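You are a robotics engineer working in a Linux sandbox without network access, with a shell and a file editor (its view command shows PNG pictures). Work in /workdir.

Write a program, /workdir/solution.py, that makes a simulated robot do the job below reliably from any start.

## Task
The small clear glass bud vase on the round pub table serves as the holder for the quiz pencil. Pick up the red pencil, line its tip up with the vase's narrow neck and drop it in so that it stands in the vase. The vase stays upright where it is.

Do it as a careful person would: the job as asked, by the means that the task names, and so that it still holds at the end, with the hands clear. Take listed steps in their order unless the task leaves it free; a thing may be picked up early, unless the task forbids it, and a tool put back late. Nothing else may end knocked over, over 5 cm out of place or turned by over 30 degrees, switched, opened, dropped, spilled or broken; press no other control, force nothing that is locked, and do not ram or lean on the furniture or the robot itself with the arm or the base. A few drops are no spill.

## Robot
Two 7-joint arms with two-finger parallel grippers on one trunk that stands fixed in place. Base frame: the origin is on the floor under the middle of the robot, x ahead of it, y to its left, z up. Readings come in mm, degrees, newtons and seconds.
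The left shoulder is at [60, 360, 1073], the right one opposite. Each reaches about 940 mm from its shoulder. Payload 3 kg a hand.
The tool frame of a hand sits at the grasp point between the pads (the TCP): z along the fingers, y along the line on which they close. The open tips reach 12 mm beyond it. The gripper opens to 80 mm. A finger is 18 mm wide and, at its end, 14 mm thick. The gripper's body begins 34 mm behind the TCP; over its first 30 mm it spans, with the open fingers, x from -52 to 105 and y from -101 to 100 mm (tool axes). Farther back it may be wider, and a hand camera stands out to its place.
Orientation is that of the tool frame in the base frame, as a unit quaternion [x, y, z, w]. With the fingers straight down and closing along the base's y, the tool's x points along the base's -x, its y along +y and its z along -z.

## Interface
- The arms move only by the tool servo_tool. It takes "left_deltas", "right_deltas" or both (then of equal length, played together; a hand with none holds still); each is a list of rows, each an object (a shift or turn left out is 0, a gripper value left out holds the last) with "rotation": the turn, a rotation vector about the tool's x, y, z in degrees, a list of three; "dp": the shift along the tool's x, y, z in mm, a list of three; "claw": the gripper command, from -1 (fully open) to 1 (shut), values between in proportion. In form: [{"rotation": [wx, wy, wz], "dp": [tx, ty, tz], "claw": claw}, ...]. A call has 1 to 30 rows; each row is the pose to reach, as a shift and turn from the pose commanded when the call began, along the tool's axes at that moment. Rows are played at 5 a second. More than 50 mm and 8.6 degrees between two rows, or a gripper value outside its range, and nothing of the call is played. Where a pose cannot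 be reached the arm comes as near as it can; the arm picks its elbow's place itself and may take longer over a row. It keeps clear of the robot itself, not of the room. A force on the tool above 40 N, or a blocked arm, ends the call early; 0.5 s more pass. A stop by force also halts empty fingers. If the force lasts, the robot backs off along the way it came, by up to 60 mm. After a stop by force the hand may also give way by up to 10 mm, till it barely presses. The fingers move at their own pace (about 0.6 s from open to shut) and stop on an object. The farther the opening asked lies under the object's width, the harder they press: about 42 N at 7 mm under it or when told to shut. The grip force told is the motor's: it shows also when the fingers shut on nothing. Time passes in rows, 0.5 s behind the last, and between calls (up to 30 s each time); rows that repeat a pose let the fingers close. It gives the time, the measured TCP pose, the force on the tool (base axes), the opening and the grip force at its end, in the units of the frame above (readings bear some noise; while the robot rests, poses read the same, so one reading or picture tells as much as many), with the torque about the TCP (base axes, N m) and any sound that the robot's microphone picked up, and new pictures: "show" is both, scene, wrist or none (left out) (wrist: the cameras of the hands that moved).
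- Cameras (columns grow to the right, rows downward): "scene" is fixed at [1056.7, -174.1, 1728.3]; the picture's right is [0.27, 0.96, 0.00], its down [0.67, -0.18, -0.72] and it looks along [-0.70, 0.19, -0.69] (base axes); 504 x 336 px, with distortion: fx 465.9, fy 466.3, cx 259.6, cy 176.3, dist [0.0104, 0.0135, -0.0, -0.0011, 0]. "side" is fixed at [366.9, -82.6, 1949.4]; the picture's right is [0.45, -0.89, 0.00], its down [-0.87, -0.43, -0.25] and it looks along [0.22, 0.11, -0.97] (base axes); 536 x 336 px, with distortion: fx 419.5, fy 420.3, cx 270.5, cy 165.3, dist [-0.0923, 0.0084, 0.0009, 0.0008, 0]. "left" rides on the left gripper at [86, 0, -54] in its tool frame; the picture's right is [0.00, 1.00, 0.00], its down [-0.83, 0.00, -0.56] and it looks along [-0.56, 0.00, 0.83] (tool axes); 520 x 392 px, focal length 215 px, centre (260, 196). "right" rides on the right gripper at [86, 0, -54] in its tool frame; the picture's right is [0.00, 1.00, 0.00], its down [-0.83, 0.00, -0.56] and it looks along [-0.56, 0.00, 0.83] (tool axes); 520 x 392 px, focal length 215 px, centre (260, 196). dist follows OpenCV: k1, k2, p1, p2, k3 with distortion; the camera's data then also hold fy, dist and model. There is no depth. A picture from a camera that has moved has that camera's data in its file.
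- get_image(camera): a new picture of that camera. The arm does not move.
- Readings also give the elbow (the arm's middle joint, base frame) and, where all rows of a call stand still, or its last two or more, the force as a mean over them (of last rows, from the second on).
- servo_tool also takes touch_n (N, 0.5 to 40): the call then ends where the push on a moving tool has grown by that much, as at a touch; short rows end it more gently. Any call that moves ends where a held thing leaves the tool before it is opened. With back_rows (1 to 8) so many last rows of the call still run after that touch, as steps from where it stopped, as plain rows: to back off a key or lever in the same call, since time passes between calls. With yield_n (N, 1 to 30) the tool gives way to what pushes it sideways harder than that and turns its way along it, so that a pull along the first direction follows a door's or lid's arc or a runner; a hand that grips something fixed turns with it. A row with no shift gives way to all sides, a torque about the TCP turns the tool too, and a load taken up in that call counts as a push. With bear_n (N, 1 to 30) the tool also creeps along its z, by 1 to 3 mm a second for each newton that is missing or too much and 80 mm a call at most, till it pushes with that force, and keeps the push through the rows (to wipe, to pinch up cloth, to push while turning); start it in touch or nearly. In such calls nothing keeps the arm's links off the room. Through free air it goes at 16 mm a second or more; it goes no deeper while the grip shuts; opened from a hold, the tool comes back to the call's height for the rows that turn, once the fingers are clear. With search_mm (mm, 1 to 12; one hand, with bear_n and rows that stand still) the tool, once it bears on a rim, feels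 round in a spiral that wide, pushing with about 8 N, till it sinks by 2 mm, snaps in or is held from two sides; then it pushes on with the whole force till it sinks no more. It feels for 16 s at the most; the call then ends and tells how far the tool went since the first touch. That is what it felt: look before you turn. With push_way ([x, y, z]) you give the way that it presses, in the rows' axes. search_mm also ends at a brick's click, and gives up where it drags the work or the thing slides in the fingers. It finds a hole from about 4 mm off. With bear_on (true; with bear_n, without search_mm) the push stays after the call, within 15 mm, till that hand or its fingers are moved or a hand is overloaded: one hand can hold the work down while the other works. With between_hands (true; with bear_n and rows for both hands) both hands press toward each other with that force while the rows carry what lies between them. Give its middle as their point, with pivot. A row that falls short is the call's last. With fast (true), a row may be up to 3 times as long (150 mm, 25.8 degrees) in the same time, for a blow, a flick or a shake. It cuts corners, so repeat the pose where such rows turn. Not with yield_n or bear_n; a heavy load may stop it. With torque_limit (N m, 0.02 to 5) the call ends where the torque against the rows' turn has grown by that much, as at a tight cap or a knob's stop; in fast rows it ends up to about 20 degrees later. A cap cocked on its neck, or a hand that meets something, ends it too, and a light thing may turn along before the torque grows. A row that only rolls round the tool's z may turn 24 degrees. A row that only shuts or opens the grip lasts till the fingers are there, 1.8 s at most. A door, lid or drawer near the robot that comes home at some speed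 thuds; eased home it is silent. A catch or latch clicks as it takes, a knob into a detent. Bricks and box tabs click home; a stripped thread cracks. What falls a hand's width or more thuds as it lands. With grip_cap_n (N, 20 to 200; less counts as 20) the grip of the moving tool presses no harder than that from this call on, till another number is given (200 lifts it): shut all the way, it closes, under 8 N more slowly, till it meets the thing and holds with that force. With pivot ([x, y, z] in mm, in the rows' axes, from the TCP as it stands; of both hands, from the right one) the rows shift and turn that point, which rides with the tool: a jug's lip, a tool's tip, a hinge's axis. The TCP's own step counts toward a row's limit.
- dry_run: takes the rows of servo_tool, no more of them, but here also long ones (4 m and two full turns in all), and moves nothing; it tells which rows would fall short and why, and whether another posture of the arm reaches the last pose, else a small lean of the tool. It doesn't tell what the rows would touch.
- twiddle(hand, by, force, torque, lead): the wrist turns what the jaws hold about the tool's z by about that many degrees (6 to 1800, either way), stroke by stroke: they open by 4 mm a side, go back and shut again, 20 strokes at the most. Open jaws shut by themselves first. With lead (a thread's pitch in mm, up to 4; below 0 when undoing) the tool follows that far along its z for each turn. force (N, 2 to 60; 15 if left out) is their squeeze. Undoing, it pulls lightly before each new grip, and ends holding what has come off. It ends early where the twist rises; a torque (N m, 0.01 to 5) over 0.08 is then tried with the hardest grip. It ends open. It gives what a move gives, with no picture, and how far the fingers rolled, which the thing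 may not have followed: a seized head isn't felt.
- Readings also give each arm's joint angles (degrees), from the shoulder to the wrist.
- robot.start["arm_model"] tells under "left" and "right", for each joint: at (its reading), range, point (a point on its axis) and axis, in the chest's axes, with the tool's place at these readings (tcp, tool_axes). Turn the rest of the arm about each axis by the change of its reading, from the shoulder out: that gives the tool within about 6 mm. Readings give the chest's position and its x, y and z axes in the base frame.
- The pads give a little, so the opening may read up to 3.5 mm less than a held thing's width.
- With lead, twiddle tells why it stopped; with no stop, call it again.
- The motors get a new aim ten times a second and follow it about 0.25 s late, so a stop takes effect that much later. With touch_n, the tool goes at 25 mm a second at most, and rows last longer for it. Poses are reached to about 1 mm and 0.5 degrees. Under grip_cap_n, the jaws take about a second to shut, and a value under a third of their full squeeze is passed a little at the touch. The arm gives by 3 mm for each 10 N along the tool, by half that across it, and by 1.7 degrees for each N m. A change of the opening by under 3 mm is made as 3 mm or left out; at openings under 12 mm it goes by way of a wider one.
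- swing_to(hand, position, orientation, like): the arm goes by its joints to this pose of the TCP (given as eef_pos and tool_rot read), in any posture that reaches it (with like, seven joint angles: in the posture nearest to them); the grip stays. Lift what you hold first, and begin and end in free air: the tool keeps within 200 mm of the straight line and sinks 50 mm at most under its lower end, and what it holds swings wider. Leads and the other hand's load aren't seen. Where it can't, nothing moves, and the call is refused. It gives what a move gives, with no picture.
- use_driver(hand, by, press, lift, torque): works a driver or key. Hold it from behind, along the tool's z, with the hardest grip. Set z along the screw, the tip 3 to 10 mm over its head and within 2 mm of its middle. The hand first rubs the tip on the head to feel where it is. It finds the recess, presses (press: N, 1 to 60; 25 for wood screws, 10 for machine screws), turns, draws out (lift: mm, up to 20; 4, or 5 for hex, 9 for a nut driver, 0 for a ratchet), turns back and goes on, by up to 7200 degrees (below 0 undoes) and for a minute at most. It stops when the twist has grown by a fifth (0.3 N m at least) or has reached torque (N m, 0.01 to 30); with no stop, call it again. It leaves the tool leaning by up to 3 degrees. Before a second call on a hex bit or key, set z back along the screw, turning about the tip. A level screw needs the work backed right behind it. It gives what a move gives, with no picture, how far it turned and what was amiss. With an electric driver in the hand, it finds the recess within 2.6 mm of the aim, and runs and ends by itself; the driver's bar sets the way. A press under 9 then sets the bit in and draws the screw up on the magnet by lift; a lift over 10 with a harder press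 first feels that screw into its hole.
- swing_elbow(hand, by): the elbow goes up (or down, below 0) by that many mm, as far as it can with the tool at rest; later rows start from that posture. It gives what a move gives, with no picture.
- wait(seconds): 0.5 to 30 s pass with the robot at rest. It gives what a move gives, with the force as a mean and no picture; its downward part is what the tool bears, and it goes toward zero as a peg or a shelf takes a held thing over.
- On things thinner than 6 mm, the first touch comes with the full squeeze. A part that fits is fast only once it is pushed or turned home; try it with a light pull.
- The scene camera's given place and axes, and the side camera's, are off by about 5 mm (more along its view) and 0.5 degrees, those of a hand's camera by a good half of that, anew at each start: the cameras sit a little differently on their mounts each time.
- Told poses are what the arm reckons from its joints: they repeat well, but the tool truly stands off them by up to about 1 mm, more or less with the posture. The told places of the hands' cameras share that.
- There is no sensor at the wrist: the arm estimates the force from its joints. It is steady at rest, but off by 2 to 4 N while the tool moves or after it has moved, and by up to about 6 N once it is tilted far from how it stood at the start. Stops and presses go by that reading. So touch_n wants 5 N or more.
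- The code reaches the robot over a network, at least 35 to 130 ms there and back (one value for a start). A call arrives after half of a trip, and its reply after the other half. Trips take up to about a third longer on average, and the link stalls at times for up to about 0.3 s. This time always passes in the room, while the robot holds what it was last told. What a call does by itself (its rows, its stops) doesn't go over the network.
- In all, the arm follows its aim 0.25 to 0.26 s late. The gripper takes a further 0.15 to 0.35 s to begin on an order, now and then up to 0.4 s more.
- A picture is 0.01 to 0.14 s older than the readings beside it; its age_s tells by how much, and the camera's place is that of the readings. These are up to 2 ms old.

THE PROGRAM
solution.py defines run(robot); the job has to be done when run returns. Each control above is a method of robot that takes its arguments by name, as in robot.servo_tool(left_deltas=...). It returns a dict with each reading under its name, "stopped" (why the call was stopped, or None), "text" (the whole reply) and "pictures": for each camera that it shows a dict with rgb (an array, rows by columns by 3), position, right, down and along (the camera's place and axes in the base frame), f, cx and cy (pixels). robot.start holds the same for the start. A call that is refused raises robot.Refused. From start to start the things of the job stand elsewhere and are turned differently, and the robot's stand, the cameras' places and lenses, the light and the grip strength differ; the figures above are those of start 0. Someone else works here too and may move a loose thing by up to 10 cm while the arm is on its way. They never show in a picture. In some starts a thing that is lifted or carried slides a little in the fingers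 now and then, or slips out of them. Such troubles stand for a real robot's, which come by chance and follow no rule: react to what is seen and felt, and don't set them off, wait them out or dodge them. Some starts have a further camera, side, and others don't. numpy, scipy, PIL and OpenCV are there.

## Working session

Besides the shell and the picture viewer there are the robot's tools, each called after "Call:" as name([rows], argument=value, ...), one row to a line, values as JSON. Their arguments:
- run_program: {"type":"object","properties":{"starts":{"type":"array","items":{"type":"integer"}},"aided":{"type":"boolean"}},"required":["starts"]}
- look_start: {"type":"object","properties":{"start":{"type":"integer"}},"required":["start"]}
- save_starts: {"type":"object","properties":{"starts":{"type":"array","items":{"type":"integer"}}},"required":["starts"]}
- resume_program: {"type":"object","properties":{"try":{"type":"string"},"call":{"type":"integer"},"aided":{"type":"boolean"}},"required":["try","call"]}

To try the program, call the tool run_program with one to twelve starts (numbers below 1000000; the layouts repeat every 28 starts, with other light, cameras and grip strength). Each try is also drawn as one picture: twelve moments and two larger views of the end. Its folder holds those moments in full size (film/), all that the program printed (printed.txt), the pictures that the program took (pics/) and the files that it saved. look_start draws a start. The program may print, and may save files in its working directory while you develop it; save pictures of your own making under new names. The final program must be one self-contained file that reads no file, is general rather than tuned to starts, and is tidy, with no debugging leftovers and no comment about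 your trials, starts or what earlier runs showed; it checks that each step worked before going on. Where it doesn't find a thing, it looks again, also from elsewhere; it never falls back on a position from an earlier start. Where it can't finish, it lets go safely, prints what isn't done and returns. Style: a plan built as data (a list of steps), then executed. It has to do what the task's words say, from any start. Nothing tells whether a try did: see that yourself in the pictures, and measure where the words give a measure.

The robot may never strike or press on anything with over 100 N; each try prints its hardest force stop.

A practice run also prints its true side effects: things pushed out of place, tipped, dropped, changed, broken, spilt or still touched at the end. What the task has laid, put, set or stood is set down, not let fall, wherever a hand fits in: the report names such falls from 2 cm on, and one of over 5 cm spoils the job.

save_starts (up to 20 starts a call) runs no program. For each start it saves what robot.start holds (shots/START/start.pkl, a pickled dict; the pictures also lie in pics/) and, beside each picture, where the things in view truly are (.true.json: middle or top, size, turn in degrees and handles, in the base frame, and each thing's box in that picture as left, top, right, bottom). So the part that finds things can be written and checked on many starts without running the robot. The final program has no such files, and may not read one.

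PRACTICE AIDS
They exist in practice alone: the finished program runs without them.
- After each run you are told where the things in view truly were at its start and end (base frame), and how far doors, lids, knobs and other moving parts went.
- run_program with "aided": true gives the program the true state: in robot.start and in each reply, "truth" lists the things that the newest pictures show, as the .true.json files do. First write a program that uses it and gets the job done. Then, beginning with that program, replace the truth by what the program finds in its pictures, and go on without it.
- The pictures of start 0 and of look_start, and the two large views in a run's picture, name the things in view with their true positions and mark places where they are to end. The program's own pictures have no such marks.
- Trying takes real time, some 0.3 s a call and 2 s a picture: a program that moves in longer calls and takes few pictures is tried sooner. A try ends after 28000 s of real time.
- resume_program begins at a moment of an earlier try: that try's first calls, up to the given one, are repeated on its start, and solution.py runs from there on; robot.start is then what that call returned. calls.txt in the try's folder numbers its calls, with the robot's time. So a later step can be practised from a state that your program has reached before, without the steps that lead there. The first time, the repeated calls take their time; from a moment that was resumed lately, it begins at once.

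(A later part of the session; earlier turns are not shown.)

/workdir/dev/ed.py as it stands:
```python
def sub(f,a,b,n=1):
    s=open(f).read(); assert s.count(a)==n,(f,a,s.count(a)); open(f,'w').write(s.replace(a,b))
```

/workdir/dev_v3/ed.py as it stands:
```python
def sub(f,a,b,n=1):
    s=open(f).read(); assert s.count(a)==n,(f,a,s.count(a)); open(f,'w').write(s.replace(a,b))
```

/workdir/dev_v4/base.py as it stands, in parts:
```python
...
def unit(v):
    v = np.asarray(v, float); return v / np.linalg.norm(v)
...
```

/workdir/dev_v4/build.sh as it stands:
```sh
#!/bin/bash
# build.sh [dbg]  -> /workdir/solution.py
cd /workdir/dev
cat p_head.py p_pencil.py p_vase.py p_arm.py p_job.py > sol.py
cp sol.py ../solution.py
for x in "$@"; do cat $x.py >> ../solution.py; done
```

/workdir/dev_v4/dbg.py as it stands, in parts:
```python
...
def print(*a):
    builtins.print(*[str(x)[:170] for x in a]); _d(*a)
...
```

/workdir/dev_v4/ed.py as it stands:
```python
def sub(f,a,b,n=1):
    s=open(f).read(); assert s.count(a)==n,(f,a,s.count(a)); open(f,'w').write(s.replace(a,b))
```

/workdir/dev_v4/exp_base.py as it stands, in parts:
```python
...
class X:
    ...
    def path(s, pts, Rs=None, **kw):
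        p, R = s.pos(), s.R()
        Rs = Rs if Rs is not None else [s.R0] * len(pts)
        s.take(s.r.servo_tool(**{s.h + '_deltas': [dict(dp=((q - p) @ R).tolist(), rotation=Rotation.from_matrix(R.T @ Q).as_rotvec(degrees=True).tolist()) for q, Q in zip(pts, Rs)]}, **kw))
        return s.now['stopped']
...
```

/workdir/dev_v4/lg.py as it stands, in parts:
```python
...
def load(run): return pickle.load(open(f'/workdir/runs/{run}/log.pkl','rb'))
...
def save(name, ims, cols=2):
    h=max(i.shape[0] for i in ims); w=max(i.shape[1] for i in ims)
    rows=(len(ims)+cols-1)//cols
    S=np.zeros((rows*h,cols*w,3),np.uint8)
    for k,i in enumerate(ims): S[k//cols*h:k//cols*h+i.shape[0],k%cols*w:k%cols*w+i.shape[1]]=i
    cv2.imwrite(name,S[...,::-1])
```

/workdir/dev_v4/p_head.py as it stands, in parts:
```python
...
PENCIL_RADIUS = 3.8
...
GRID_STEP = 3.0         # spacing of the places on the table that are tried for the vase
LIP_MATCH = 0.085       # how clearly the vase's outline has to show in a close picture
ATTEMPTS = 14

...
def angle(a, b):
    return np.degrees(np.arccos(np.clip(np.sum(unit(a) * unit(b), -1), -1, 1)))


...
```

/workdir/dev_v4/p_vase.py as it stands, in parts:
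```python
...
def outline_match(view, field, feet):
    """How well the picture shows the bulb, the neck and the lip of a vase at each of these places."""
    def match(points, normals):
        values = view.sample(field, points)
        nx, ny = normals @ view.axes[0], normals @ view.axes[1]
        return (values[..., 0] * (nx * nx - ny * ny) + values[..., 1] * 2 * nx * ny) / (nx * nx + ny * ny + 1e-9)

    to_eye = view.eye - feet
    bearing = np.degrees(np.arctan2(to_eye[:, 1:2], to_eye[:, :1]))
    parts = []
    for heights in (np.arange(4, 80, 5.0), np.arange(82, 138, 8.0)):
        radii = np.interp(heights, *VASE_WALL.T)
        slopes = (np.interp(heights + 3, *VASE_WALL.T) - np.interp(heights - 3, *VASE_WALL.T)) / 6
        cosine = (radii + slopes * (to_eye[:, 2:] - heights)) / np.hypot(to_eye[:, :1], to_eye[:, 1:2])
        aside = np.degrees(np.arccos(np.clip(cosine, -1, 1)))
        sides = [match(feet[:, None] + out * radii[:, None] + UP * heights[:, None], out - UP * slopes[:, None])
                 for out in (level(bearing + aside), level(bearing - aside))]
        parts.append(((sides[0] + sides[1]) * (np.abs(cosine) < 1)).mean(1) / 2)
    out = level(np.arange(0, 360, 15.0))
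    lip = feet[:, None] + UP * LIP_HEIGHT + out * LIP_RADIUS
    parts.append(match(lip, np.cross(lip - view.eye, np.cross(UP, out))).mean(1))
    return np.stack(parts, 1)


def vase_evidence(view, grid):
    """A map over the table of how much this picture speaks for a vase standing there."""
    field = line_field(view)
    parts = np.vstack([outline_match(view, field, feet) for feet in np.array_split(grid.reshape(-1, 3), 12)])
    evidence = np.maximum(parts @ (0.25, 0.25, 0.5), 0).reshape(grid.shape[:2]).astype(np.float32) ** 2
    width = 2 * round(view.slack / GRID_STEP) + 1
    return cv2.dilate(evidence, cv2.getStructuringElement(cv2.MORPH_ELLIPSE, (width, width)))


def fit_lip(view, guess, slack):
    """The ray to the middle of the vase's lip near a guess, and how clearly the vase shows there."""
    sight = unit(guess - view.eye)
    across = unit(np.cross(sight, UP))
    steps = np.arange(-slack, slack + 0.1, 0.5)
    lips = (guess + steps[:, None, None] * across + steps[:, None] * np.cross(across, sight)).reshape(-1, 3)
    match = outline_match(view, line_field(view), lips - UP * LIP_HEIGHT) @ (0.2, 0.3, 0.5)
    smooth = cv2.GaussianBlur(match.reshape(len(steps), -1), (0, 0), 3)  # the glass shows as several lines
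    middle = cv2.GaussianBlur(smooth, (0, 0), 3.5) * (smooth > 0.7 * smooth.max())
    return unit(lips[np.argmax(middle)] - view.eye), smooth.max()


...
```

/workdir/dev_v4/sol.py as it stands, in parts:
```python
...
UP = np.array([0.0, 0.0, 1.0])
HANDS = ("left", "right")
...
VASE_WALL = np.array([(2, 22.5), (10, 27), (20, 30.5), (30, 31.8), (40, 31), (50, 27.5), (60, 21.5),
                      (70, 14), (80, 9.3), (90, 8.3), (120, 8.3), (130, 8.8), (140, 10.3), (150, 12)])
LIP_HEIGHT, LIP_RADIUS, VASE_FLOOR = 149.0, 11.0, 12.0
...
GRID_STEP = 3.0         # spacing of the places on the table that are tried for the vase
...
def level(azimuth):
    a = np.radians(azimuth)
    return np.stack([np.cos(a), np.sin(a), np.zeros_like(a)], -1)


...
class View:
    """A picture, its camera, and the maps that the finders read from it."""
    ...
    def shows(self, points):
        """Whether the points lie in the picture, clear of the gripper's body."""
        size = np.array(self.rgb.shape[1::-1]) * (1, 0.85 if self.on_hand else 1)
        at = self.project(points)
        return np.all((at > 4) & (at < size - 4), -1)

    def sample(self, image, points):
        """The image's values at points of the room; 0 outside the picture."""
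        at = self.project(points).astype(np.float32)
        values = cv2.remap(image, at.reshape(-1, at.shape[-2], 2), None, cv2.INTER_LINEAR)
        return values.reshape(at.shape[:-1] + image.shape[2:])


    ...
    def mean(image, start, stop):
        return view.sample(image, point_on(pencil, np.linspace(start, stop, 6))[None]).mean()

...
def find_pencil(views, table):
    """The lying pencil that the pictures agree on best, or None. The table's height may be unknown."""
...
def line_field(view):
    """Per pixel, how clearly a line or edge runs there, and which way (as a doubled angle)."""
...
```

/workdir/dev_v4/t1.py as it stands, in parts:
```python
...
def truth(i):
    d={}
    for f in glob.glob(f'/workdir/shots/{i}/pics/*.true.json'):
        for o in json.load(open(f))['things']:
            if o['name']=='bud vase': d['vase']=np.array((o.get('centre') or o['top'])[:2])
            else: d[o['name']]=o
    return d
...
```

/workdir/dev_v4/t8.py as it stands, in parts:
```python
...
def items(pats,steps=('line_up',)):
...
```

Call:
save_starts(starts=[2080,2081,2082,2083,2084,2085,2086,2087,2088,2089,2090,2091,2092,2093,2094,2095,2096,2097,2098,2099])

```text
shots/2080: start.pkl, pics/000_scene.true.json, pics/000_right.true.json, pics/000_left.true.json, pics/000_side.true.json
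shots/2081: start.pkl, pics/000_scene.true.json, pics/000_right.true.json, pics/000_left.true.json, pics/000_side.true.json
shots/2082: start.pkl, pics/000_scene.true.json, pics/000_right.true.json, pics/000_left.true.json, pics/000_side.true.json
shots/2083: start.pkl, pics/000_scene.true.json, pics/000_right.true.json, pics/000_left.true.json, pics/000_side.true.json
shots/2084: start.pkl, pics/000_scene.true.json, pics/000_right.true.json, pics/000_left.true.json, pics/000_side.true.json
shots/2085: start.pkl, pics/000_scene.true.json, pics/000_right.true.json, pics/000_left.true.json, pics/000_side.true.json
shots/2086: start.pkl, pics/000_scene.true.json, pics/000_right.true.json, pics/000_left.true.json, pics/000_side.true.json
shots/2087: start.pkl, pics/000_scene.true.json, pics/000_right.true.json, pics/000_left.true.json, pics/000_side.true.json
shots/2088: start.pkl, pics/000_scene.true.json, pics/000_right.true.json, pics/000_left.true.json, pics/000_side.true.json
shots/2089: start.pkl, pics/000_scene.true.json, pics/000_right.true.json, pics/000_left.true.json, pics/000_side.true.json
shots/2090: start.pkl, pics/000_scene.true.json, pics/000_right.true.json, pics/000_left.true.json, pics/000_side.true.json
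shots/2091: start.pkl, pics/000_scene.true.json, pics/000_right.true.json, pics/000_left.true.json, pics/000_side.true.json
shots/2092: start.pkl, pics/000_scene.true.json, pics/000_right.true.json, pics/000_left.true.json, pics/000_side.true.json
shots/2093: start.pkl, pics/000_scene.true.json, pics/000_right.true.json, pics/000_left.true.json, pics/000_side.true.json
shots/2094: start.pkl, pics/000_scene.true.json, pics/000_right.true.json, pics/000_left.true.json, pics/000_side.true.json
shots/2095: start.pkl, pics/000_scene.true.json, pics/000_right.true.json, pics/000_left.true.json, pics/000_side.true.json
shots/2096: start.pkl, pics/000_scene.true.json, pics/000_right.true.json, pics/000_left.true.json, pics/000_side.true.json
shots/2097: start.pkl, pics/000_scene.true.json, pics/000_right.true.json, pics/000_left.true.json, pics/000_side.true.json
shots/2098: start.pkl, pics/000_scene.true.json, pics/000_right.true.json, pics/000_left.true.json, pics/000_side.true.json
shots/2099: start.pkl, pics/000_scene.true.json, pics/000_right.true.json, pics/000_left.true.json, pics/000_side.true.json
```

Call:
save_starts(starts=[2100,2101,2102,2103,2104,2105,2106,2107,2108,2109,2110,2111,2112,2113,2114,2115,2116,2117,2118,2119])

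```text
shots/2100: start.pkl, pics/000_scene.true.json, pics/000_right.true.json, pics/000_left.true.json, pics/000_side.true.json
shots/2101: start.pkl, pics/000_scene.true.json, pics/000_right.true.json, pics/000_left.true.json, pics/000_side.true.json
shots/2102: start.pkl, pics/000_scene.true.json, pics/000_right.true.json, pics/000_left.true.json, pics/000_side.true.json
shots/2103: start.pkl, pics/000_scene.true.json, pics/000_right.true.json, pics/000_left.true.json, pics/000_side.true.json
shots/2104: start.pkl, pics/000_scene.true.json, pics/000_right.true.json, pics/000_left.true.json, pics/000_side.true.json
shots/2105: start.pkl, pics/000_scene.true.json, pics/000_right.true.json, pics/000_left.true.json, pics/000_side.true.json
shots/2106: start.pkl, pics/000_scene.true.json, pics/000_right.true.json, pics/000_left.true.json, pics/000_side.true.json
shots/2107: start.pkl, pics/000_scene.true.json, pics/000_right.true.json, pics/000_left.true.json, pics/000_side.true.json
shots/2108: start.pkl, pics/000_scene.true.json, pics/000_right.true.json, pics/000_left.true.json, pics/000_side.true.json
shots/2109: start.pkl, pics/000_scene.true.json, pics/000_right.true.json, pics/000_left.true.json, pics/000_side.true.json
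shots/2110: start.pkl, pics/000_scene.true.json, pics/000_right.true.json, pics/000_left.true.json, pics/000_side.true.json
shots/2111: start.pkl, pics/000_scene.true.json, pics/000_right.true.json, pics/000_left.true.json, pics/000_side.true.json
shots/2112: start.pkl, pics/000_scene.true.json, pics/000_right.true.json, pics/000_left.true.json, pics/000_side.true.json
shots/2113: start.pkl, pics/000_scene.true.json, pics/000_right.true.json, pics/000_left.true.json, pics/000_side.true.json
shots/2114: start.pkl, pics/000_scene.true.json, pics/000_right.true.json, pics/000_left.true.json, pics/000_side.true.json
shots/2115: start.pkl, pics/000_scene.true.json, pics/000_right.true.json, pics/000_left.true.json, pics/000_side.true.json
shots/2116: start.pkl, pics/000_scene.true.json, pics/000_right.true.json, pics/000_left.true.json, pics/000_side.true.json
shots/2117: start.pkl, pics/000_scene.true.json, pics/000_right.true.json, pics/000_left.true.json, pics/000_side.true.json
shots/2118: start.pkl, pics/000_scene.true.json, pics/000_right.true.json, pics/000_left.true.json, pics/000_side.true.json
shots/2119: start.pkl, pics/000_scene.true.json, pics/000_right.true.json, pics/000_left.true.json, pics/000_side.true.json
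```

```bash
cd /workdir; rm -rf dev_v4; mkdir dev_v4; cp dev/p_*.py dev_v4/; cd dev; cat t1.py | head -20; cat > t33.py <<'EOF'
# gauge error + first guess of the present code over all shots
from sol import *
from t1 import truth
import pickle,sys,os,time
np.set_printoptions(suppress=True, linewidth=200, precision=1)
def views(i,side=True):
    s=pickle.load(open(f'/workdir/shots/{i}/start.pkl','rb'))
    return [View(p,n in HANDS) for n,p in s['pictures'].items() if side or n!='side']
IDS=sorted(int(d) for d in os.listdir('/workdir/shots'))
if __name__=='__main__':
    for side in (True,False):
        errs=[]
        for i in IDS:
            p=find_pencil(views(i,side),None); T=truth(i)
            errs.append(np.nan if p is None else p.middle[2]-T['pencil']['centre'][2])
        errs=np.array(errs); print('side',side,'n',len(errs),'none',np.isnan(errs).sum(),'mean',np.nanmean(errs),'sd',np.nanstd(errs))
        print([(i,round(e)) for i,e in zip(IDS,errs) if abs(e)>10]); print('none',[i for i,e in zip(IDS,errs) if np.isnan(e)])
    V=np.array([[*truth(i)['vase'],*truth(i)['pencil']['centre']] for i in IDS]); print(V.min(0),V.max(0))
    print(sum(len(views(i))==4 for i in IDS),len(IDS))
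EOF
time python3 t33.py
```

```text
import sys; sys.path.insert(0,'/workdir/dev')
from vase import *
import pickle,json,glob,time
def truth(i):
    d={}
    for f in glob.glob(f'/workdir/shots/{i}/pics/*.true.json'):
        for o in json.load(open(f))['things']:
            if o['name']=='bud vase': d['vase']=np.array((o.get('centre') or o['top'])[:2])
            else: d[o['name']]=o
    return d
if __name__=='__main__':
    xs,ys=np.arange(400,1000,2.5),np.arange(-380,380,2.5)
    X,Y=np.meshgrid(xs,ys); feet=np.stack([X,Y,1066+0*X],-1).reshape(-1,3)
    out={}
    t=time.time()
    for i in range(40):
        s=pickle.load(open(f'/workdir/shots/{i}/start.pkl','rb'))
        out[i]={c:parts(p,field(p),feet).reshape(X.shape+(3,)).astype(np.float16) for c,p in s['pictures'].items()}
    print(time.time()-t)
    pickle.dump(out,open('/workdir/dev/maps.pkl','wb'))
side True n 161 none 0 mean -0.9127152083778712 sd 4.930418883932854
[(16, -13), (410, -22), (2062, -15), (2078, 29), (2108, -14)]
none []
side False n 161 none 13 mean -1.0297041789207748 sd 4.514199138114355
[(16, -14), (2009, -14), (2028, -11), (2062, -14), (2100, 11), (2108, -15), (2115, 11)]
none [0, 23, 27, 34, 36, 410, 2015, 2016, 2022, 2050, 2071, 2078, 2112]
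[ 547. -211.  390. -140. 1070.] [ 861.  106.  823.  216. 1070.]
161 161
real	0m51.546s
user	0m39.826s
sys	0m11.514s
```

```bash
cd /workdir/dev; free -g | head -2; cat > v2.py <<'EOF'
from sol import *
from t1 import truth
from t33 import views, IDS
import pickle,time,sys
def point_matches(view, field, feet):
    """per-point matches: bulb (2x16), neck (2x7), lip (24, from the bearing)"""
    def match(points, normals):
        values = view.sample(field, points)
        nx, ny = normals @ view.axes[0], normals @ view.axes[1]
        return (values[..., 0] * (nx * nx - ny * ny) + values[..., 1] * 2 * nx * ny) / (nx * nx + ny * ny + 1e-9)
    to_eye = view.eye - feet
    bearing = np.degrees(np.arctan2(to_eye[:, 1:2], to_eye[:, :1]))
    parts = []
    for heights in (np.arange(4, 80, 5.0), np.arange(82, 138, 8.0)):
        radii = np.interp(heights, *VASE_WALL.T)
        slopes = (np.interp(heights + 3, *VASE_WALL.T) - np.interp(heights - 3, *VASE_WALL.T)) / 6
        cosine = (radii + slopes * (to_eye[:, 2:] - heights)) / np.hypot(to_eye[:, :1], to_eye[:, 1:2])
        aside = np.degrees(np.arccos(np.clip(cosine, -1, 1)))
        parts += [match(feet[:, None] + out * radii[:, None] + UP * heights[:, None], out - UP * slopes[:, None])*(np.abs(cosine) < 1)
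                 for out in (level(bearing + aside), level(bearing - aside))]
    out = level(bearing+np.arange(0, 360, 15.0))
    lip = feet[:, None] + UP * LIP_HEIGHT + out * LIP_RADIUS
    parts.append(match(lip, np.cross(lip - view.eye, np.cross(UP, out))))
    return np.hstack(parts)
def old(m): return 0.25*m[...,:32].mean(-1)+0.25*m[...,32:46].mean(-1)+0.5*m[...,46:].mean(-1)
if __name__=='__main__':
    x, y = np.meshgrid(np.arange(340, 1050, GRID_STEP), np.arange(-450, 450, GRID_STEP))
    grid = np.dstack([x, y, np.full_like(x, 1066.)]); F=grid.reshape(-1,3)
    out=[]
    for i in IDS[int(sys.argv[1])::2]:
        T=truth(i); d=np.hypot(*(F[:,:2]-T['vase']).T)
        for k,v in enumerate(views(i)):
            f=line_field(v)
            m=np.vstack([point_matches(v,f,c) for c in np.array_split(F,24)]).astype(np.float16)
            s=old(m.astype(np.float32))
            foot=np.array([*T['vase'],1066.])
            fine=foot+np.array([(a,b,0) for a in np.arange(-15,15.1,1.5) for b in np.arange(-15,15.1,1.5)])
            far=np.flatnonzero(d>45)
            neg=far[np.argsort(-s[far])[:1500]]
            out.append(dict(i=i,hand=v.on_hand,shown=bool(v.shows(foot+UP*np.array([[0],[149]])).all()),pos=point_matches(v,f,fine).astype(np.float16),neg=m[neg],dist=np.linalg.norm(v.eye-foot)))
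    pickle.dump(out,open(f'/tmp/mine{sys.argv[1]}.pkl','wb'))
EOF
export OMP_NUM_THREADS=1 OPENBLAS_NUM_THREADS=1; time (python3 v2.py 0 & python3 v2.py 1; wait)
```

```text
               total        used        free      shared  buff/cache   available
Mem:               3           0           3           0           0           3
real	2m59.008s
user	5m41.624s
sys	0m7.951s
```

```bash
cd /workdir/dev; cat > v3.py <<'EOF'
from v2 import *
from t31 import load
import glob,os,re
rng=np.random.default_rng(int(sys.argv[1]))
files=[]
for d in sorted(glob.glob('/workdir/runs/0*_start*')):
    run=os.path.basename(d); st=int(re.search(r'start(\d+)',run).group(1))
    if int(run[:3])<9 or 16<=int(run[:3])<=24: continue
    fs=sorted(f for f in glob.glob(d+'/pics/*.json') if re.search(r'\d_(left|right)\.json',f) and '/000_' not in f)
    files+=[(run,st,os.path.basename(f)[:-5]) for f in fs]
print(len(files))
out=[]
for run,st,n in files[int(sys.argv[1])::2]:
    d=json.load(open(f'/workdir/runs/{run}/pics/{n}.json')) if 0 else None
    v=load(run,n); foot=np.array([*truth(st%28)['vase'],1066.]); lip=foot+UP*149
    aimed=angle(lip-v.eye,v.axes[2])<12 and np.linalg.norm(lip-v.eye)<360 and v.eye[2]>1280
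    if not (aimed and (rng.random()<0.55)) and st!=410: continue
    f=line_field(v)
    sight=unit(lip-v.eye); ac=unit(np.cross(sight,UP)); s=np.arange(-8,8.1,1.)
    fine=(foot+s[:,None,None]*ac+s[:,None]*np.cross(ac,sight)).reshape(-1,3)
    s=np.arange(-110,110.1,1.5); D=rng.choice([190,230,280])
    cand=(v.eye+D*v.axes[2]+s[:,None,None]*v.axes[0]+s[:,None]*v.axes[1]).reshape(-1,3)
    cand=cand[(angle(cand-v.eye,lip-v.eye)>12)&(angle(cand-v.eye,-UP)>20)]-UP*149
    m=np.vstack([point_matches(v,f,c) for c in np.array_split(cand,8)]).astype(np.float16)
    neg=np.argsort(-old(m.astype(np.float32)))[:1500]
    out.append(dict(i=(run,n),hand=True,shown=bool(aimed),pos=point_matches(v,f,fine).astype(np.float16),neg=m[neg],dist=np.linalg.norm(v.eye-lip)))
print(len(out),sum(o['shown'] for o in out))
pickle.dump(out,open(f'/tmp/close{sys.argv[1]}.pkl','wb'))
EOF
export OMP_NUM_THREADS=1 OPENBLAS_NUM_THREADS=1; time (python3 v3.py 0 & python3 v3.py 1; wait)
cat > v4.py <<'EOF'
import pickle,numpy as np
np.set_printoptions(suppress=True, linewidth=200, precision=3)
W=sum((pickle.load(open(f'/tmp/mine{k}.pkl','rb')) for k in (0,1)),[])
C=sum((pickle.load(open(f'/tmp/close{k}.pkl','rb')) for k in (0,1)),[])
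def old(m): return 0.25*m[...,:32].mean(-1)+0.25*m[...,32:46].mean(-1)+0.5*m[...,46:].mean(-1)
def groups(m,idx): return np.stack([m[...,g].mean(-1) for g in idx],-1)
r=np.arange
L=lambda c,w=3: 46+(c+r(-w,w+1))%24
G10=[r(0,8),r(8,16),r(16,24),r(24,32),r(32,39),r(39,46),L(0),L(6),L(12),L(18)]
G8=[r(0,16),r(16,32),r(32,39),r(39,46),L(0),L(6),L(12),L(18)]
def report(name,fn):
    line=f'{name:28s}'
    for lab,S in (('fixed',[o for o in W if not o['hand']]),('hand',[o for o in W if o['hand']]),('close',C)):
        p=np.array([fn(o['pos'].astype(np.float32)).max() for o in S if o['shown']]); n=np.array([fn(o['neg'].astype(np.float32)).max() for o in S])
        auc=(p[:,None]>n).mean()
        line+=f' | {lab} auc {auc:.4f} p1/10/50 {np.percentile(p,[1,10,50])} n50/99 {np.percentile(n,[50,99])}'
    print(line)
if __name__=='__main__':
    for lab,S in (('fixed',[o for o in W if not o['hand']]),('hand',[o for o in W if o['hand']]),('close',C)):
        P=np.array([o['pos'][np.argmax(old(o['pos'].astype(np.float32)))] for o in S if o['shown']],np.float32); N=np.array([o['neg'][0] for o in S],np.float32)
        print(lab,len(P),'pos',groups(P,G10).mean(0),'\n     sd',groups(P,G10).std(0),'\n    neg',groups(N,G10).mean(0),'\n     sd',groups(N,G10).std(0))
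    report('old',old)
    for G,gn in ((G8,'G8'),(G10,'G10')):
        report(gn+' mean',lambda m:groups(m,G).mean(-1))
        for c in (0.3,0.2,0.12): report(gn+f' cap{c}',lambda m:np.minimum(groups(m,G),c).mean(-1))
        for k in (0.5,1): report(gn+f' mean-{k}sd',lambda m:groups(m,G).mean(-1)-k*groups(m,G).std(-1))
EOF
python3 v4.py
```

```text
1976
386 338
1976
410 363
fixed 322 pos [0.105 0.08  0.116 0.065 0.143 0.127 0.403 0.33  0.277 0.361] 
     sd [0.067 0.11  0.074 0.102 0.113 0.121 0.154 0.147 0.13  0.12 ] 
    neg [0.044 0.03  0.03  0.024 0.213 0.226 0.165 0.247 0.344 0.256] 
     sd [0.124 0.102 0.087 0.093 0.213 0.213 0.226 0.164 0.216 0.169]
hand 207 pos [0.121 0.206 0.12  0.242 0.162 0.149 0.235 0.26  0.178 0.15 ] 
     sd [0.103 0.141 0.088 0.132 0.141 0.152 0.166 0.15  0.154 0.112] 
    neg [0.035 0.122 0.016 0.062 0.387 0.37  0.18  0.157 0.175 0.137] 
     sd [0.094 0.163 0.085 0.134 0.197 0.229 0.12  0.101 0.141 0.11 ]
close 701 pos [0.103 0.098 0.093 0.118 0.149 0.15  0.387 0.363 0.264 0.322] 
     sd [0.074 0.112 0.072 0.131 0.103 0.106 0.128 0.132 0.167 0.16 ] 
    neg [0.016 0.018 0.015 0.018 0.113 0.134 0.222 0.184 0.209 0.213] 
     sd [0.058 0.067 0.054 0.061 0.151 0.162 0.17  0.113 0.159 0.129]
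old                          | fixed auc 0.7105 p1/10/50 [0.103 0.148 0.232] n50/99 [0.189 0.282] | hand auc 0.5075 p1/10/50 [0.048 0.099 0.195] n50/99 [0.188 0.229] | close auc 0.9261 p1/10/50 [0.093 0.156 0.223] n50/99 [0.138 0.199]
G8 mean                      | fixed auc 0.7240 p1/10/50 [0.102 0.153 0.232] n50/99 [0.187 0.277] | hand auc 0.5105 p1/10/50 [0.046 0.096 0.197] n50/99 [0.19  0.233] | close auc 0.9353 p1/10/50 [0.094 0.162 0.227] n50/99 [0.138 0.199]
G8 cap0.3                    | fixed auc 0.7929 p1/10/50 [0.097 0.138 0.195] n50/99 [0.156 0.202] | hand auc 0.6088 p1/10/50 [0.046 0.092 0.18 ] n50/99 [0.157 0.188] | close auc 0.9432 p1/10/50 [0.094 0.148 0.196] n50/99 [0.127 0.167]
G8 cap0.2                    | fixed auc 0.7857 p1/10/50 [0.08  0.118 0.154] n50/99 [0.13  0.151] | hand auc 0.6386 p1/10/50 [0.044 0.085 0.149] n50/99 [0.128 0.152] | close auc 0.9392 p1/10/50 [0.082 0.125 0.156] n50/99 [0.11  0.139]
G8 cap0.12                   | fixed auc 0.7521 p1/10/50 [0.063 0.084 0.107] n50/99 [0.095 0.11 ] | hand auc 0.6191 p1/10/50 [0.036 0.062 0.103] n50/99 [0.092 0.113] | close auc 0.9155 p1/10/50 [0.064 0.09  0.109] n50/99 [0.085 0.103]
G8 mean-0.5sd                | fixed auc 0.8062 p1/10/50 [0.042 0.088 0.156] n50/99 [0.105 0.169] | hand auc 0.6148 p1/10/50 [0.006 0.041 0.136] n50/99 [0.105 0.15 ] | close auc 0.9404 p1/10/50 [0.043 0.098 0.16 ] n50/99 [0.078 0.115]
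G8 mean-1sd                  | fixed auc 0.7284 p1/10/50 [-0.001  0.032  0.09 ] n50/99 [0.06  0.096] | hand auc 0.6263 p1/10/50 [-0.032 -0.003  0.081] n50/99 [0.052 0.083] | close auc 0.8746 p1/10/50 [-0.001  0.044  0.097] n50/99 [0.046 0.078]
G10 mean                     | fixed auc 0.7296 p1/10/50 [0.093 0.133 0.203] n50/99 [0.164 0.234] | hand auc 0.6010 p1/10/50 [0.059 0.102 0.194] n50/99 [0.172 0.21 ] | close auc 0.9544 p1/10/50 [0.097 0.144 0.204] n50/99 [0.115 0.163]
G10 cap0.3                   | fixed auc 0.7910 p1/10/50 [0.085 0.126 0.173] n50/99 [0.139 0.179] | hand auc 0.6960 p1/10/50 [0.052 0.095 0.177] n50/99 [0.138 0.173] | close auc 0.9611 p1/10/50 [0.093 0.134 0.178] n50/99 [0.108 0.143]
G10 cap0.2                   | fixed auc 0.7818 p1/10/50 [0.074 0.103 0.139] n50/99 [0.117 0.142] | hand auc 0.7391 p1/10/50 [0.045 0.082 0.143] n50/99 [0.114 0.141] | close auc 0.9553 p1/10/50 [0.079 0.112 0.144] n50/99 [0.096 0.125]
G10 cap0.12                  | fixed auc 0.6967 p1/10/50 [0.057 0.075 0.097] n50/99 [0.088 0.105] | hand auc 0.7110 p1/10/50 [0.036 0.061 0.101] n50/99 [0.085 0.105] | close auc 0.9172 p1/10/50 [0.062 0.083 0.102] n50/99 [0.078 0.098]
G10 mean-0.5sd               | fixed auc 0.7899 p1/10/50 [0.038 0.071 0.128] n50/99 [0.087 0.131] | hand auc 0.7120 p1/10/50 [0.004 0.037 0.13 ] n50/99 [0.085 0.126] | close auc 0.9469 p1/10/50 [0.045 0.082 0.134] n50/99 [0.063 0.099]
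G10 mean-1sd                 | fixed auc 0.6408 p1/10/50 [-0.012  0.014  0.06 ] n50/99 [0.046 0.075] | hand auc 0.6766 p1/10/50 [-0.035 -0.007  0.072] n50/99 [0.038 0.063] | close auc 0.8265 p1/10/50 [-0.002  0.026  0.07 ] n50/99 [0.035 0.066]
real	1m15.759s
user	2m18.057s
sys	0m1.520s
```

```bash
cd /workdir/dev; mkdir -p /workdir/cache; cat > v5.py <<'EOF'
from v2 import *
r=np.arange
L=lambda c,w=3: 46+(c+r(-w,w+1))%24
G10=[r(0,8),r(8,16),r(16,24),r(24,32),r(32,39),r(39,46),L(0),L(6),L(12),L(18)]
x, y = np.meshgrid(np.arange(340, 1050, GRID_STEP), np.arange(-450, 450, GRID_STEP))
grid = np.dstack([x, y, np.full_like(x, 1066.)]); F=grid.reshape(-1,3)
if __name__=='__main__':
    for i in IDS[int(sys.argv[1])::2]:
        out=[]
        for v in views(i):
            f=line_field(v)
            m=np.vstack([point_matches(v,f,c) for c in np.array_split(F,24)])
            out.append(np.stack([m[:,g].mean(-1) for g in G10],-1).astype(np.float16))
        np.save(f'/workdir/cache/{i}.npy',np.array(out))
EOF
export OMP_NUM_THREADS=1 OPENBLAS_NUM_THREADS=1; time (python3 v5.py 0 & python3 v5.py 1; wait)
cat > v6.py <<'EOF'
from v5 import *
np.set_printoptions(suppress=True, linewidth=200, precision=2)
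def dil(e,v):
    w=2*round(v.slack/GRID_STEP)+1
    return cv2.dilate(e.reshape(x.shape).astype(np.float32),cv2.getStructuringElement(cv2.MORPH_ELLIPSE,(w,w))).ravel()
def busy(v,s1,s2):
    g=cv2.GaussianBlur(np.log(v.rgb.mean(2)+12),(0,0),s1); e=cv2.GaussianBlur(np.hypot(*np.gradient(g)),(0,0),s2)
    return v.sample(e,grid[:,:,None]+UP*np.array([10,40,100,145.])[:,None]).reshape(-1,4)
W=np.array([1,1,1,1,2,2,2,2,2,2])/16
res={}
for i in IDS:
    P=np.load(f'/workdir/cache/{i}.npy').astype(np.float32); vs=views(i); d=np.hypot(*(F[:,:2]-truth(i)['vase']).T)
    B=[busy(v,3,6) for v in vs]
    S={'old':P@W,'G10':P.mean(-1),'G10c':np.minimum(P,0.3).mean(-1),'oldc':np.minimum(P,0.3)@W}
    for c in (0.02,0.04):
        S[f'G10c busy{c}']=S['G10c']/np.array([1+(b.mean(1)/c)**2 for b in B])
        S[f'old busy{c}']=S['old']/np.array([1+(b.mean(1)/c)**2 for b in B])
    for name,s in S.items():
        D=np.array([dil(np.maximum(e,0),v) for e,v in zip(s,vs)])
        for pw in (1,2):
            for side in (1,0):
                keep=[k for k,n in enumerate(pickle.load(open(f'/workdir/shots/{i}/start.pkl','rb'))['pictures']) if side or n!='side'] if (name,pw)==('old',1) else keeps[side]
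                if (name,pw)==('old',1): keeps={**globals().get('keeps',{}),side:keep}
                e=(D[keep]**pw).sum(0)
                res.setdefault((name,pw,side),[]).append((e[d<14].max()/e[d>30].max())**(1/pw))
for k,v in res.items():
    v=np.array(v); print(k,'wrong',(v<1).sum(),'ratio p0/5/25/50',np.percentile(v,[0,5,25,50]))
EOF
time python3 v6.py
```

```text
real	3m10.481s
user	5m57.228s
sys	0m12.898s
Traceback (most recent call last):
  File "/workdir/dev/v6.py", line 13, in <module>
    B=[busy(v,3,6) for v in vs]
       ~~~~^^^^^^^
  File "/workdir/dev/v6.py", line 8, in busy
    return v.sample(e,grid[:,:,None]+UP*np.array([10,40,100,145.])[:,None]).reshape(-1,4)
           ~~~~~~~~^^^^^^^^^^^^^^^^^^^^^^^^^^^^^^^^^^^^^^^^^^^^^^^^^^^^^^^^
  File "/workdir/dev/sol.py", line 220, in sample
    values = cv2.remap(image, at.reshape(-1, at.shape[-2], 2), None, cv2.INTER_LINEAR)
cv2.error: OpenCV(4.12.0) /io/opencv/modules/imgproc/src/imgwarp.cpp:1713: error: (-215:Assertion failed) dst.cols < SHRT_MAX && dst.rows < SHRT_MAX && src.cols < SHRT_MAX && src.rows < SHRT_MAX in function 'remap'


real	0m0.617s
user	0m0.399s
sys	0m0.111s
```

```bash
cd /workdir/dev; python3 - <<'EOF'
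from ed import sub
sub('v6.py',"return v.sample(e,grid[:,:,None]+UP*np.array([10,40,100,145.])[:,None]).reshape(-1,4)","return np.stack([v.sample(e,grid+UP*h).ravel() for h in (10,40,100,145.)],1)")
EOF
time python3 v6.py
```

```text
('old', 1, 1) wrong 1 ratio p0/5/25/50 [1.   1.24 1.53 1.75]
('old', 1, 0) wrong 4 ratio p0/5/25/50 [0.91 1.07 1.37 1.6 ]
('old', 2, 1) wrong 1 ratio p0/5/25/50 [0.92 1.14 1.37 1.57]
('old', 2, 0) wrong 5 ratio p0/5/25/50 [0.87 1.03 1.3  1.48]
('G10', 1, 1) wrong 0 ratio p0/5/25/50 [1.08 1.37 1.65 1.87]
('G10', 1, 0) wrong 2 ratio p0/5/25/50 [0.96 1.17 1.52 1.73]
('G10', 2, 1) wrong 0 ratio p0/5/25/50 [1.01 1.21 1.47 1.67]
('G10', 2, 0) wrong 5 ratio p0/5/25/50 [0.89 1.1  1.39 1.57]
('G10c', 1, 1) wrong 0 ratio p0/5/25/50 [1.13 1.35 1.61 1.84]
('G10c', 1, 0) wrong 1 ratio p0/5/25/50 [1.   1.17 1.47 1.73]
('G10c', 2, 1) wrong 0 ratio p0/5/25/50 [1.12 1.3  1.53 1.69]
('G10c', 2, 0) wrong 1 ratio p0/5/25/50 [0.95 1.2  1.42 1.61]
('oldc', 1, 1) wrong 0 ratio p0/5/25/50 [1.06 1.27 1.52 1.69]
('oldc', 1, 0) wrong 5 ratio p0/5/25/50 [0.9  1.08 1.39 1.57]
('oldc', 2, 1) wrong 0 ratio p0/5/25/50 [1.05 1.22 1.45 1.58]
('oldc', 2, 0) wrong 2 ratio p0/5/25/50 [0.95 1.11 1.35 1.51]
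('G10c busy0.02', 1, 1) wrong 19 ratio p0/5/25/50 [0.65 0.86 1.11 1.29]
('G10c busy0.02', 1, 0) wrong 46 ratio p0/5/25/50 [0.41 0.7  0.96 1.16]
('G10c busy0.02', 2, 1) wrong 20 ratio p0/5/25/50 [0.67 0.9  1.15 1.3 ]
('G10c busy0.02', 2, 0) wrong 39 ratio p0/5/25/50 [0.48 0.75 1.02 1.22]
('old busy0.02', 1, 1) wrong 17 ratio p0/5/25/50 [0.6  0.83 1.13 1.38]
('old busy0.02', 1, 0) wrong 42 ratio p0/5/25/50 [0.45 0.67 0.98 1.24]
('old busy0.02', 2, 1) wrong 17 ratio p0/5/25/50 [0.52 0.86 1.21 1.43]
('old busy0.02', 2, 0) wrong 35 ratio p0/5/25/50 [0.42 0.68 1.06 1.3 ]
('G10c busy0.04', 1, 1) wrong 3 ratio p0/5/25/50 [0.96 1.26 1.51 1.69]
('G10c busy0.04', 1, 0) wrong 7 ratio p0/5/25/50 [0.67 1.03 1.35 1.6 ]
('G10c busy0.04', 2, 1) wrong 1 ratio p0/5/25/50 [0.96 1.26 1.53 1.68]
('G10c busy0.04', 2, 0) wrong 7 ratio p0/5/25/50 [0.84 1.06 1.4  1.59]
('old busy0.04', 1, 1) wrong 1 ratio p0/5/25/50 [0.91 1.19 1.52 1.73]
('old busy0.04', 1, 0) wrong 7 ratio p0/5/25/50 [0.74 1.02 1.38 1.61]
('old busy0.04', 2, 1) wrong 2 ratio p0/5/25/50 [0.74 1.23 1.55 1.75]
('old busy0.04', 2, 0) wrong 9 ratio p0/5/25/50 [0.62 1.   1.38 1.62]
real	0m29.508s
user	0m41.224s
sys	0m0.938s
```

```bash
cd /workdir/dev; python3 - <<'EOF'
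from ed import sub
sub('p_head.py','''LIP_MATCH = 0.085       # how clearly the vase's outline has to show in a close picture
''','''TABLE_DOUBT = 32.0      # how far off the table's height may be while only wide pictures tell it
LIP_MATCH = 0.085       # how clearly the vase's outline has to show in a close picture
CLEAR_LEAD = 0.3        # by how much, over all pictures, the vase's place has to beat any other
''')
sub('p_vase.py','''    """How well the picture shows the bulb, the neck and the lip of a vase at each of these places."""''',
'''    """How well the picture shows a vase at each of these places: 4 parts of its bulb, 2 of its neck, 4 of its lip."""''')
sub('p_vase.py','''    for heights in (np.arange(4, 80, 5.0), np.arange(82, 138, 8.0)):''','''    for heights in (np.arange(4, 40, 5.0), np.arange(44, 80, 5.0), np.arange(82, 138, 8.0)):''')
sub('p_vase.py','''        sides = [match(feet[:, None] + out * radii[:, None] + UP * heights[:, None], out - UP * slopes[:, None])
                 for out in (level(bearing + aside), level(bearing - aside))]
        parts.append(((sides[0] + sides[1]) * (np.abs(cosine) < 1)).mean(1) / 2)
    out = level(np.arange(0, 360, 15.0))
    lip = feet[:, None] + UP * LIP_HEIGHT + out * LIP_RADIUS
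    parts.append(match(lip, np.cross(lip - view.eye, np.cross(UP, out))).mean(1))
    return np.stack(parts, 1)


def vase_evidence(view, grid):
    """A map over the table of how much this picture speaks for a vase standing there."""
    field = line_field(view)
    parts = np.vstack([outline_match(view, field, feet) for feet in np.array_split(grid.reshape(-1, 3), 12)])
    evidence = np.maximum(parts @ (0.25, 0.25, 0.5), 0).reshape(grid.shape[:2]).astype(np.float32) ** 2
    width = 2 * round(view.slack / GRID_STEP) + 1
    return cv2.dilate(evidence, cv2.getStructuringElement(cv2.MORPH_ELLIPSE, (width, width)))
''','''        for out in (level(bearing + aside), level(bearing - aside)):
            wall = feet[:, None] + out * radii[:, None] + UP * heights[:, None]
            parts.append(match(wall, out - UP * slopes[:, None]) * (np.abs(cosine) < 1))
    out = level(bearing + np.arange(-37.5, 320, 15))
    lip = feet[:, None] + UP * LIP_HEIGHT + out * LIP_RADIUS
    parts += np.hsplit(match(lip, np.cross(lip - view.eye, np.cross(UP, out))), 4)
    return np.stack([part.mean(1) for part in parts], 1)


def vase_evidence(view, field, plane):
    """A map over a level grid of how much this picture speaks for a vase standing there."""
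    shown = view.shows(plane + UP * LIP_HEIGHT / 2)
    evidence = np.zeros(shown.shape, np.float32)
    if shown.any():
        batches = np.array_split(plane[shown], shown.sum() // 500 + 1)
        parts = np.vstack([outline_match(view, field, feet) for feet in batches])
        evidence[shown] = np.minimum(parts, 0.3).mean(1).clip(0)  # a few strong edges do not make a vase
    width = 2 * round(view.slack / GRID_STEP) + 1
    return cv2.dilate(evidence, cv2.getStructuringElement(cv2.MORPH_ELLIPSE, (width, width)))


class VaseSearch:
    """The evidence of all pictures for a vase at each place within reach, and at each height that the table may have."""

    def __init__(self, table, doubt):
        z, y, x = np.mgrid[table - doubt:table + doubt + 1:8, -450:450:GRID_STEP, 340:1050:GRID_STEP]
        self.feet = np.stack([x, y, z], -1)
        self.evidence = np.zeros(x.shape)
        self.counted = 0

    def count(self, views):
        for view in views[self.counted:]:
            field = line_field(view)
            self.evidence += [vase_evidence(view, field, plane) for plane in self.feet]
        self.counted = len(views)

    def near(self, lip, radius):
        return np.linalg.norm(self.feet[..., :2] - lip[:2], axis=-1) < radius

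    def best_lip(self, views):
        self.count(views)
        return self.feet.reshape(-1, 3)[np.argmax(self.evidence)] + UP * LIP_HEIGHT

    def lead(self, views, lip):
        """By how much this place beats the best other one."""
        self.count(views)
        return self.evidence[self.near(lip, 14)].max() - self.evidence[~self.near(lip, 40)].max()

    def mistrust(self, lip):
        self.evidence[self.near(lip, 14)] -= CLEAR_LEAD
''')
sub('p_vase.py','''lips - UP * LIP_HEIGHT) @ (0.2, 0.3, 0.5)''','''lips - UP * LIP_HEIGHT) @ np.repeat((0.05, 0.15, 0.125), (4, 2, 4))''')
EOF
sh build.sh; cat > v7.py <<'EOF'
from sol import *
from t1 import truth
from t33 import views, IDS
import pickle,time,sys
np.set_printoptions(suppress=True, linewidth=200, precision=2)
ids=[int(a) for a in sys.argv[2:]] or IDS[int(sys.argv[1])::2]
for i in ids:
    names=list(pickle.load(open(f'/workdir/shots/{i}/start.pkl','rb'))['pictures'])
    vs=views(i); vs=[v for v,n in zip(vs,names) if n!='side']+[v for v,n in zip(vs,names) if n=='side']
    t=time.time(); p=find_pencil(vs,None); lip=np.array([*truth(i)['vase'],1215.])
    s=VaseSearch(p.middle[2]-PENCIL_RADIUS,TABLE_DOUBT); o=[]
    for k in (3,4):
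        g=s.best_lip(vs[:k]); o+=[*(g-lip).round(),round(s.lead(vs[:k],lip),3)]
    print(i,round(p.middle[2]-1070),*o,round(time.time()-t,1),flush=True)
EOF
python3 v7.py 0 410 2078 16 2062
```

```text
410 -22 -3.0 -4.0 2.0 0.224 -3.0 -4.0 2.0 0.277 14.3
2078 29 -2.0 10.0 -3.0 0.083 1.0 7.0 -3.0 0.171 14.6
16 -13 1.0 3.0 3.0 0.049 1.0 3.0 3.0 0.151 15.1
2062 -15 -6.0 -4.0 1.0 0.162 -6.0 -4.0 1.0 0.167 15.0
```

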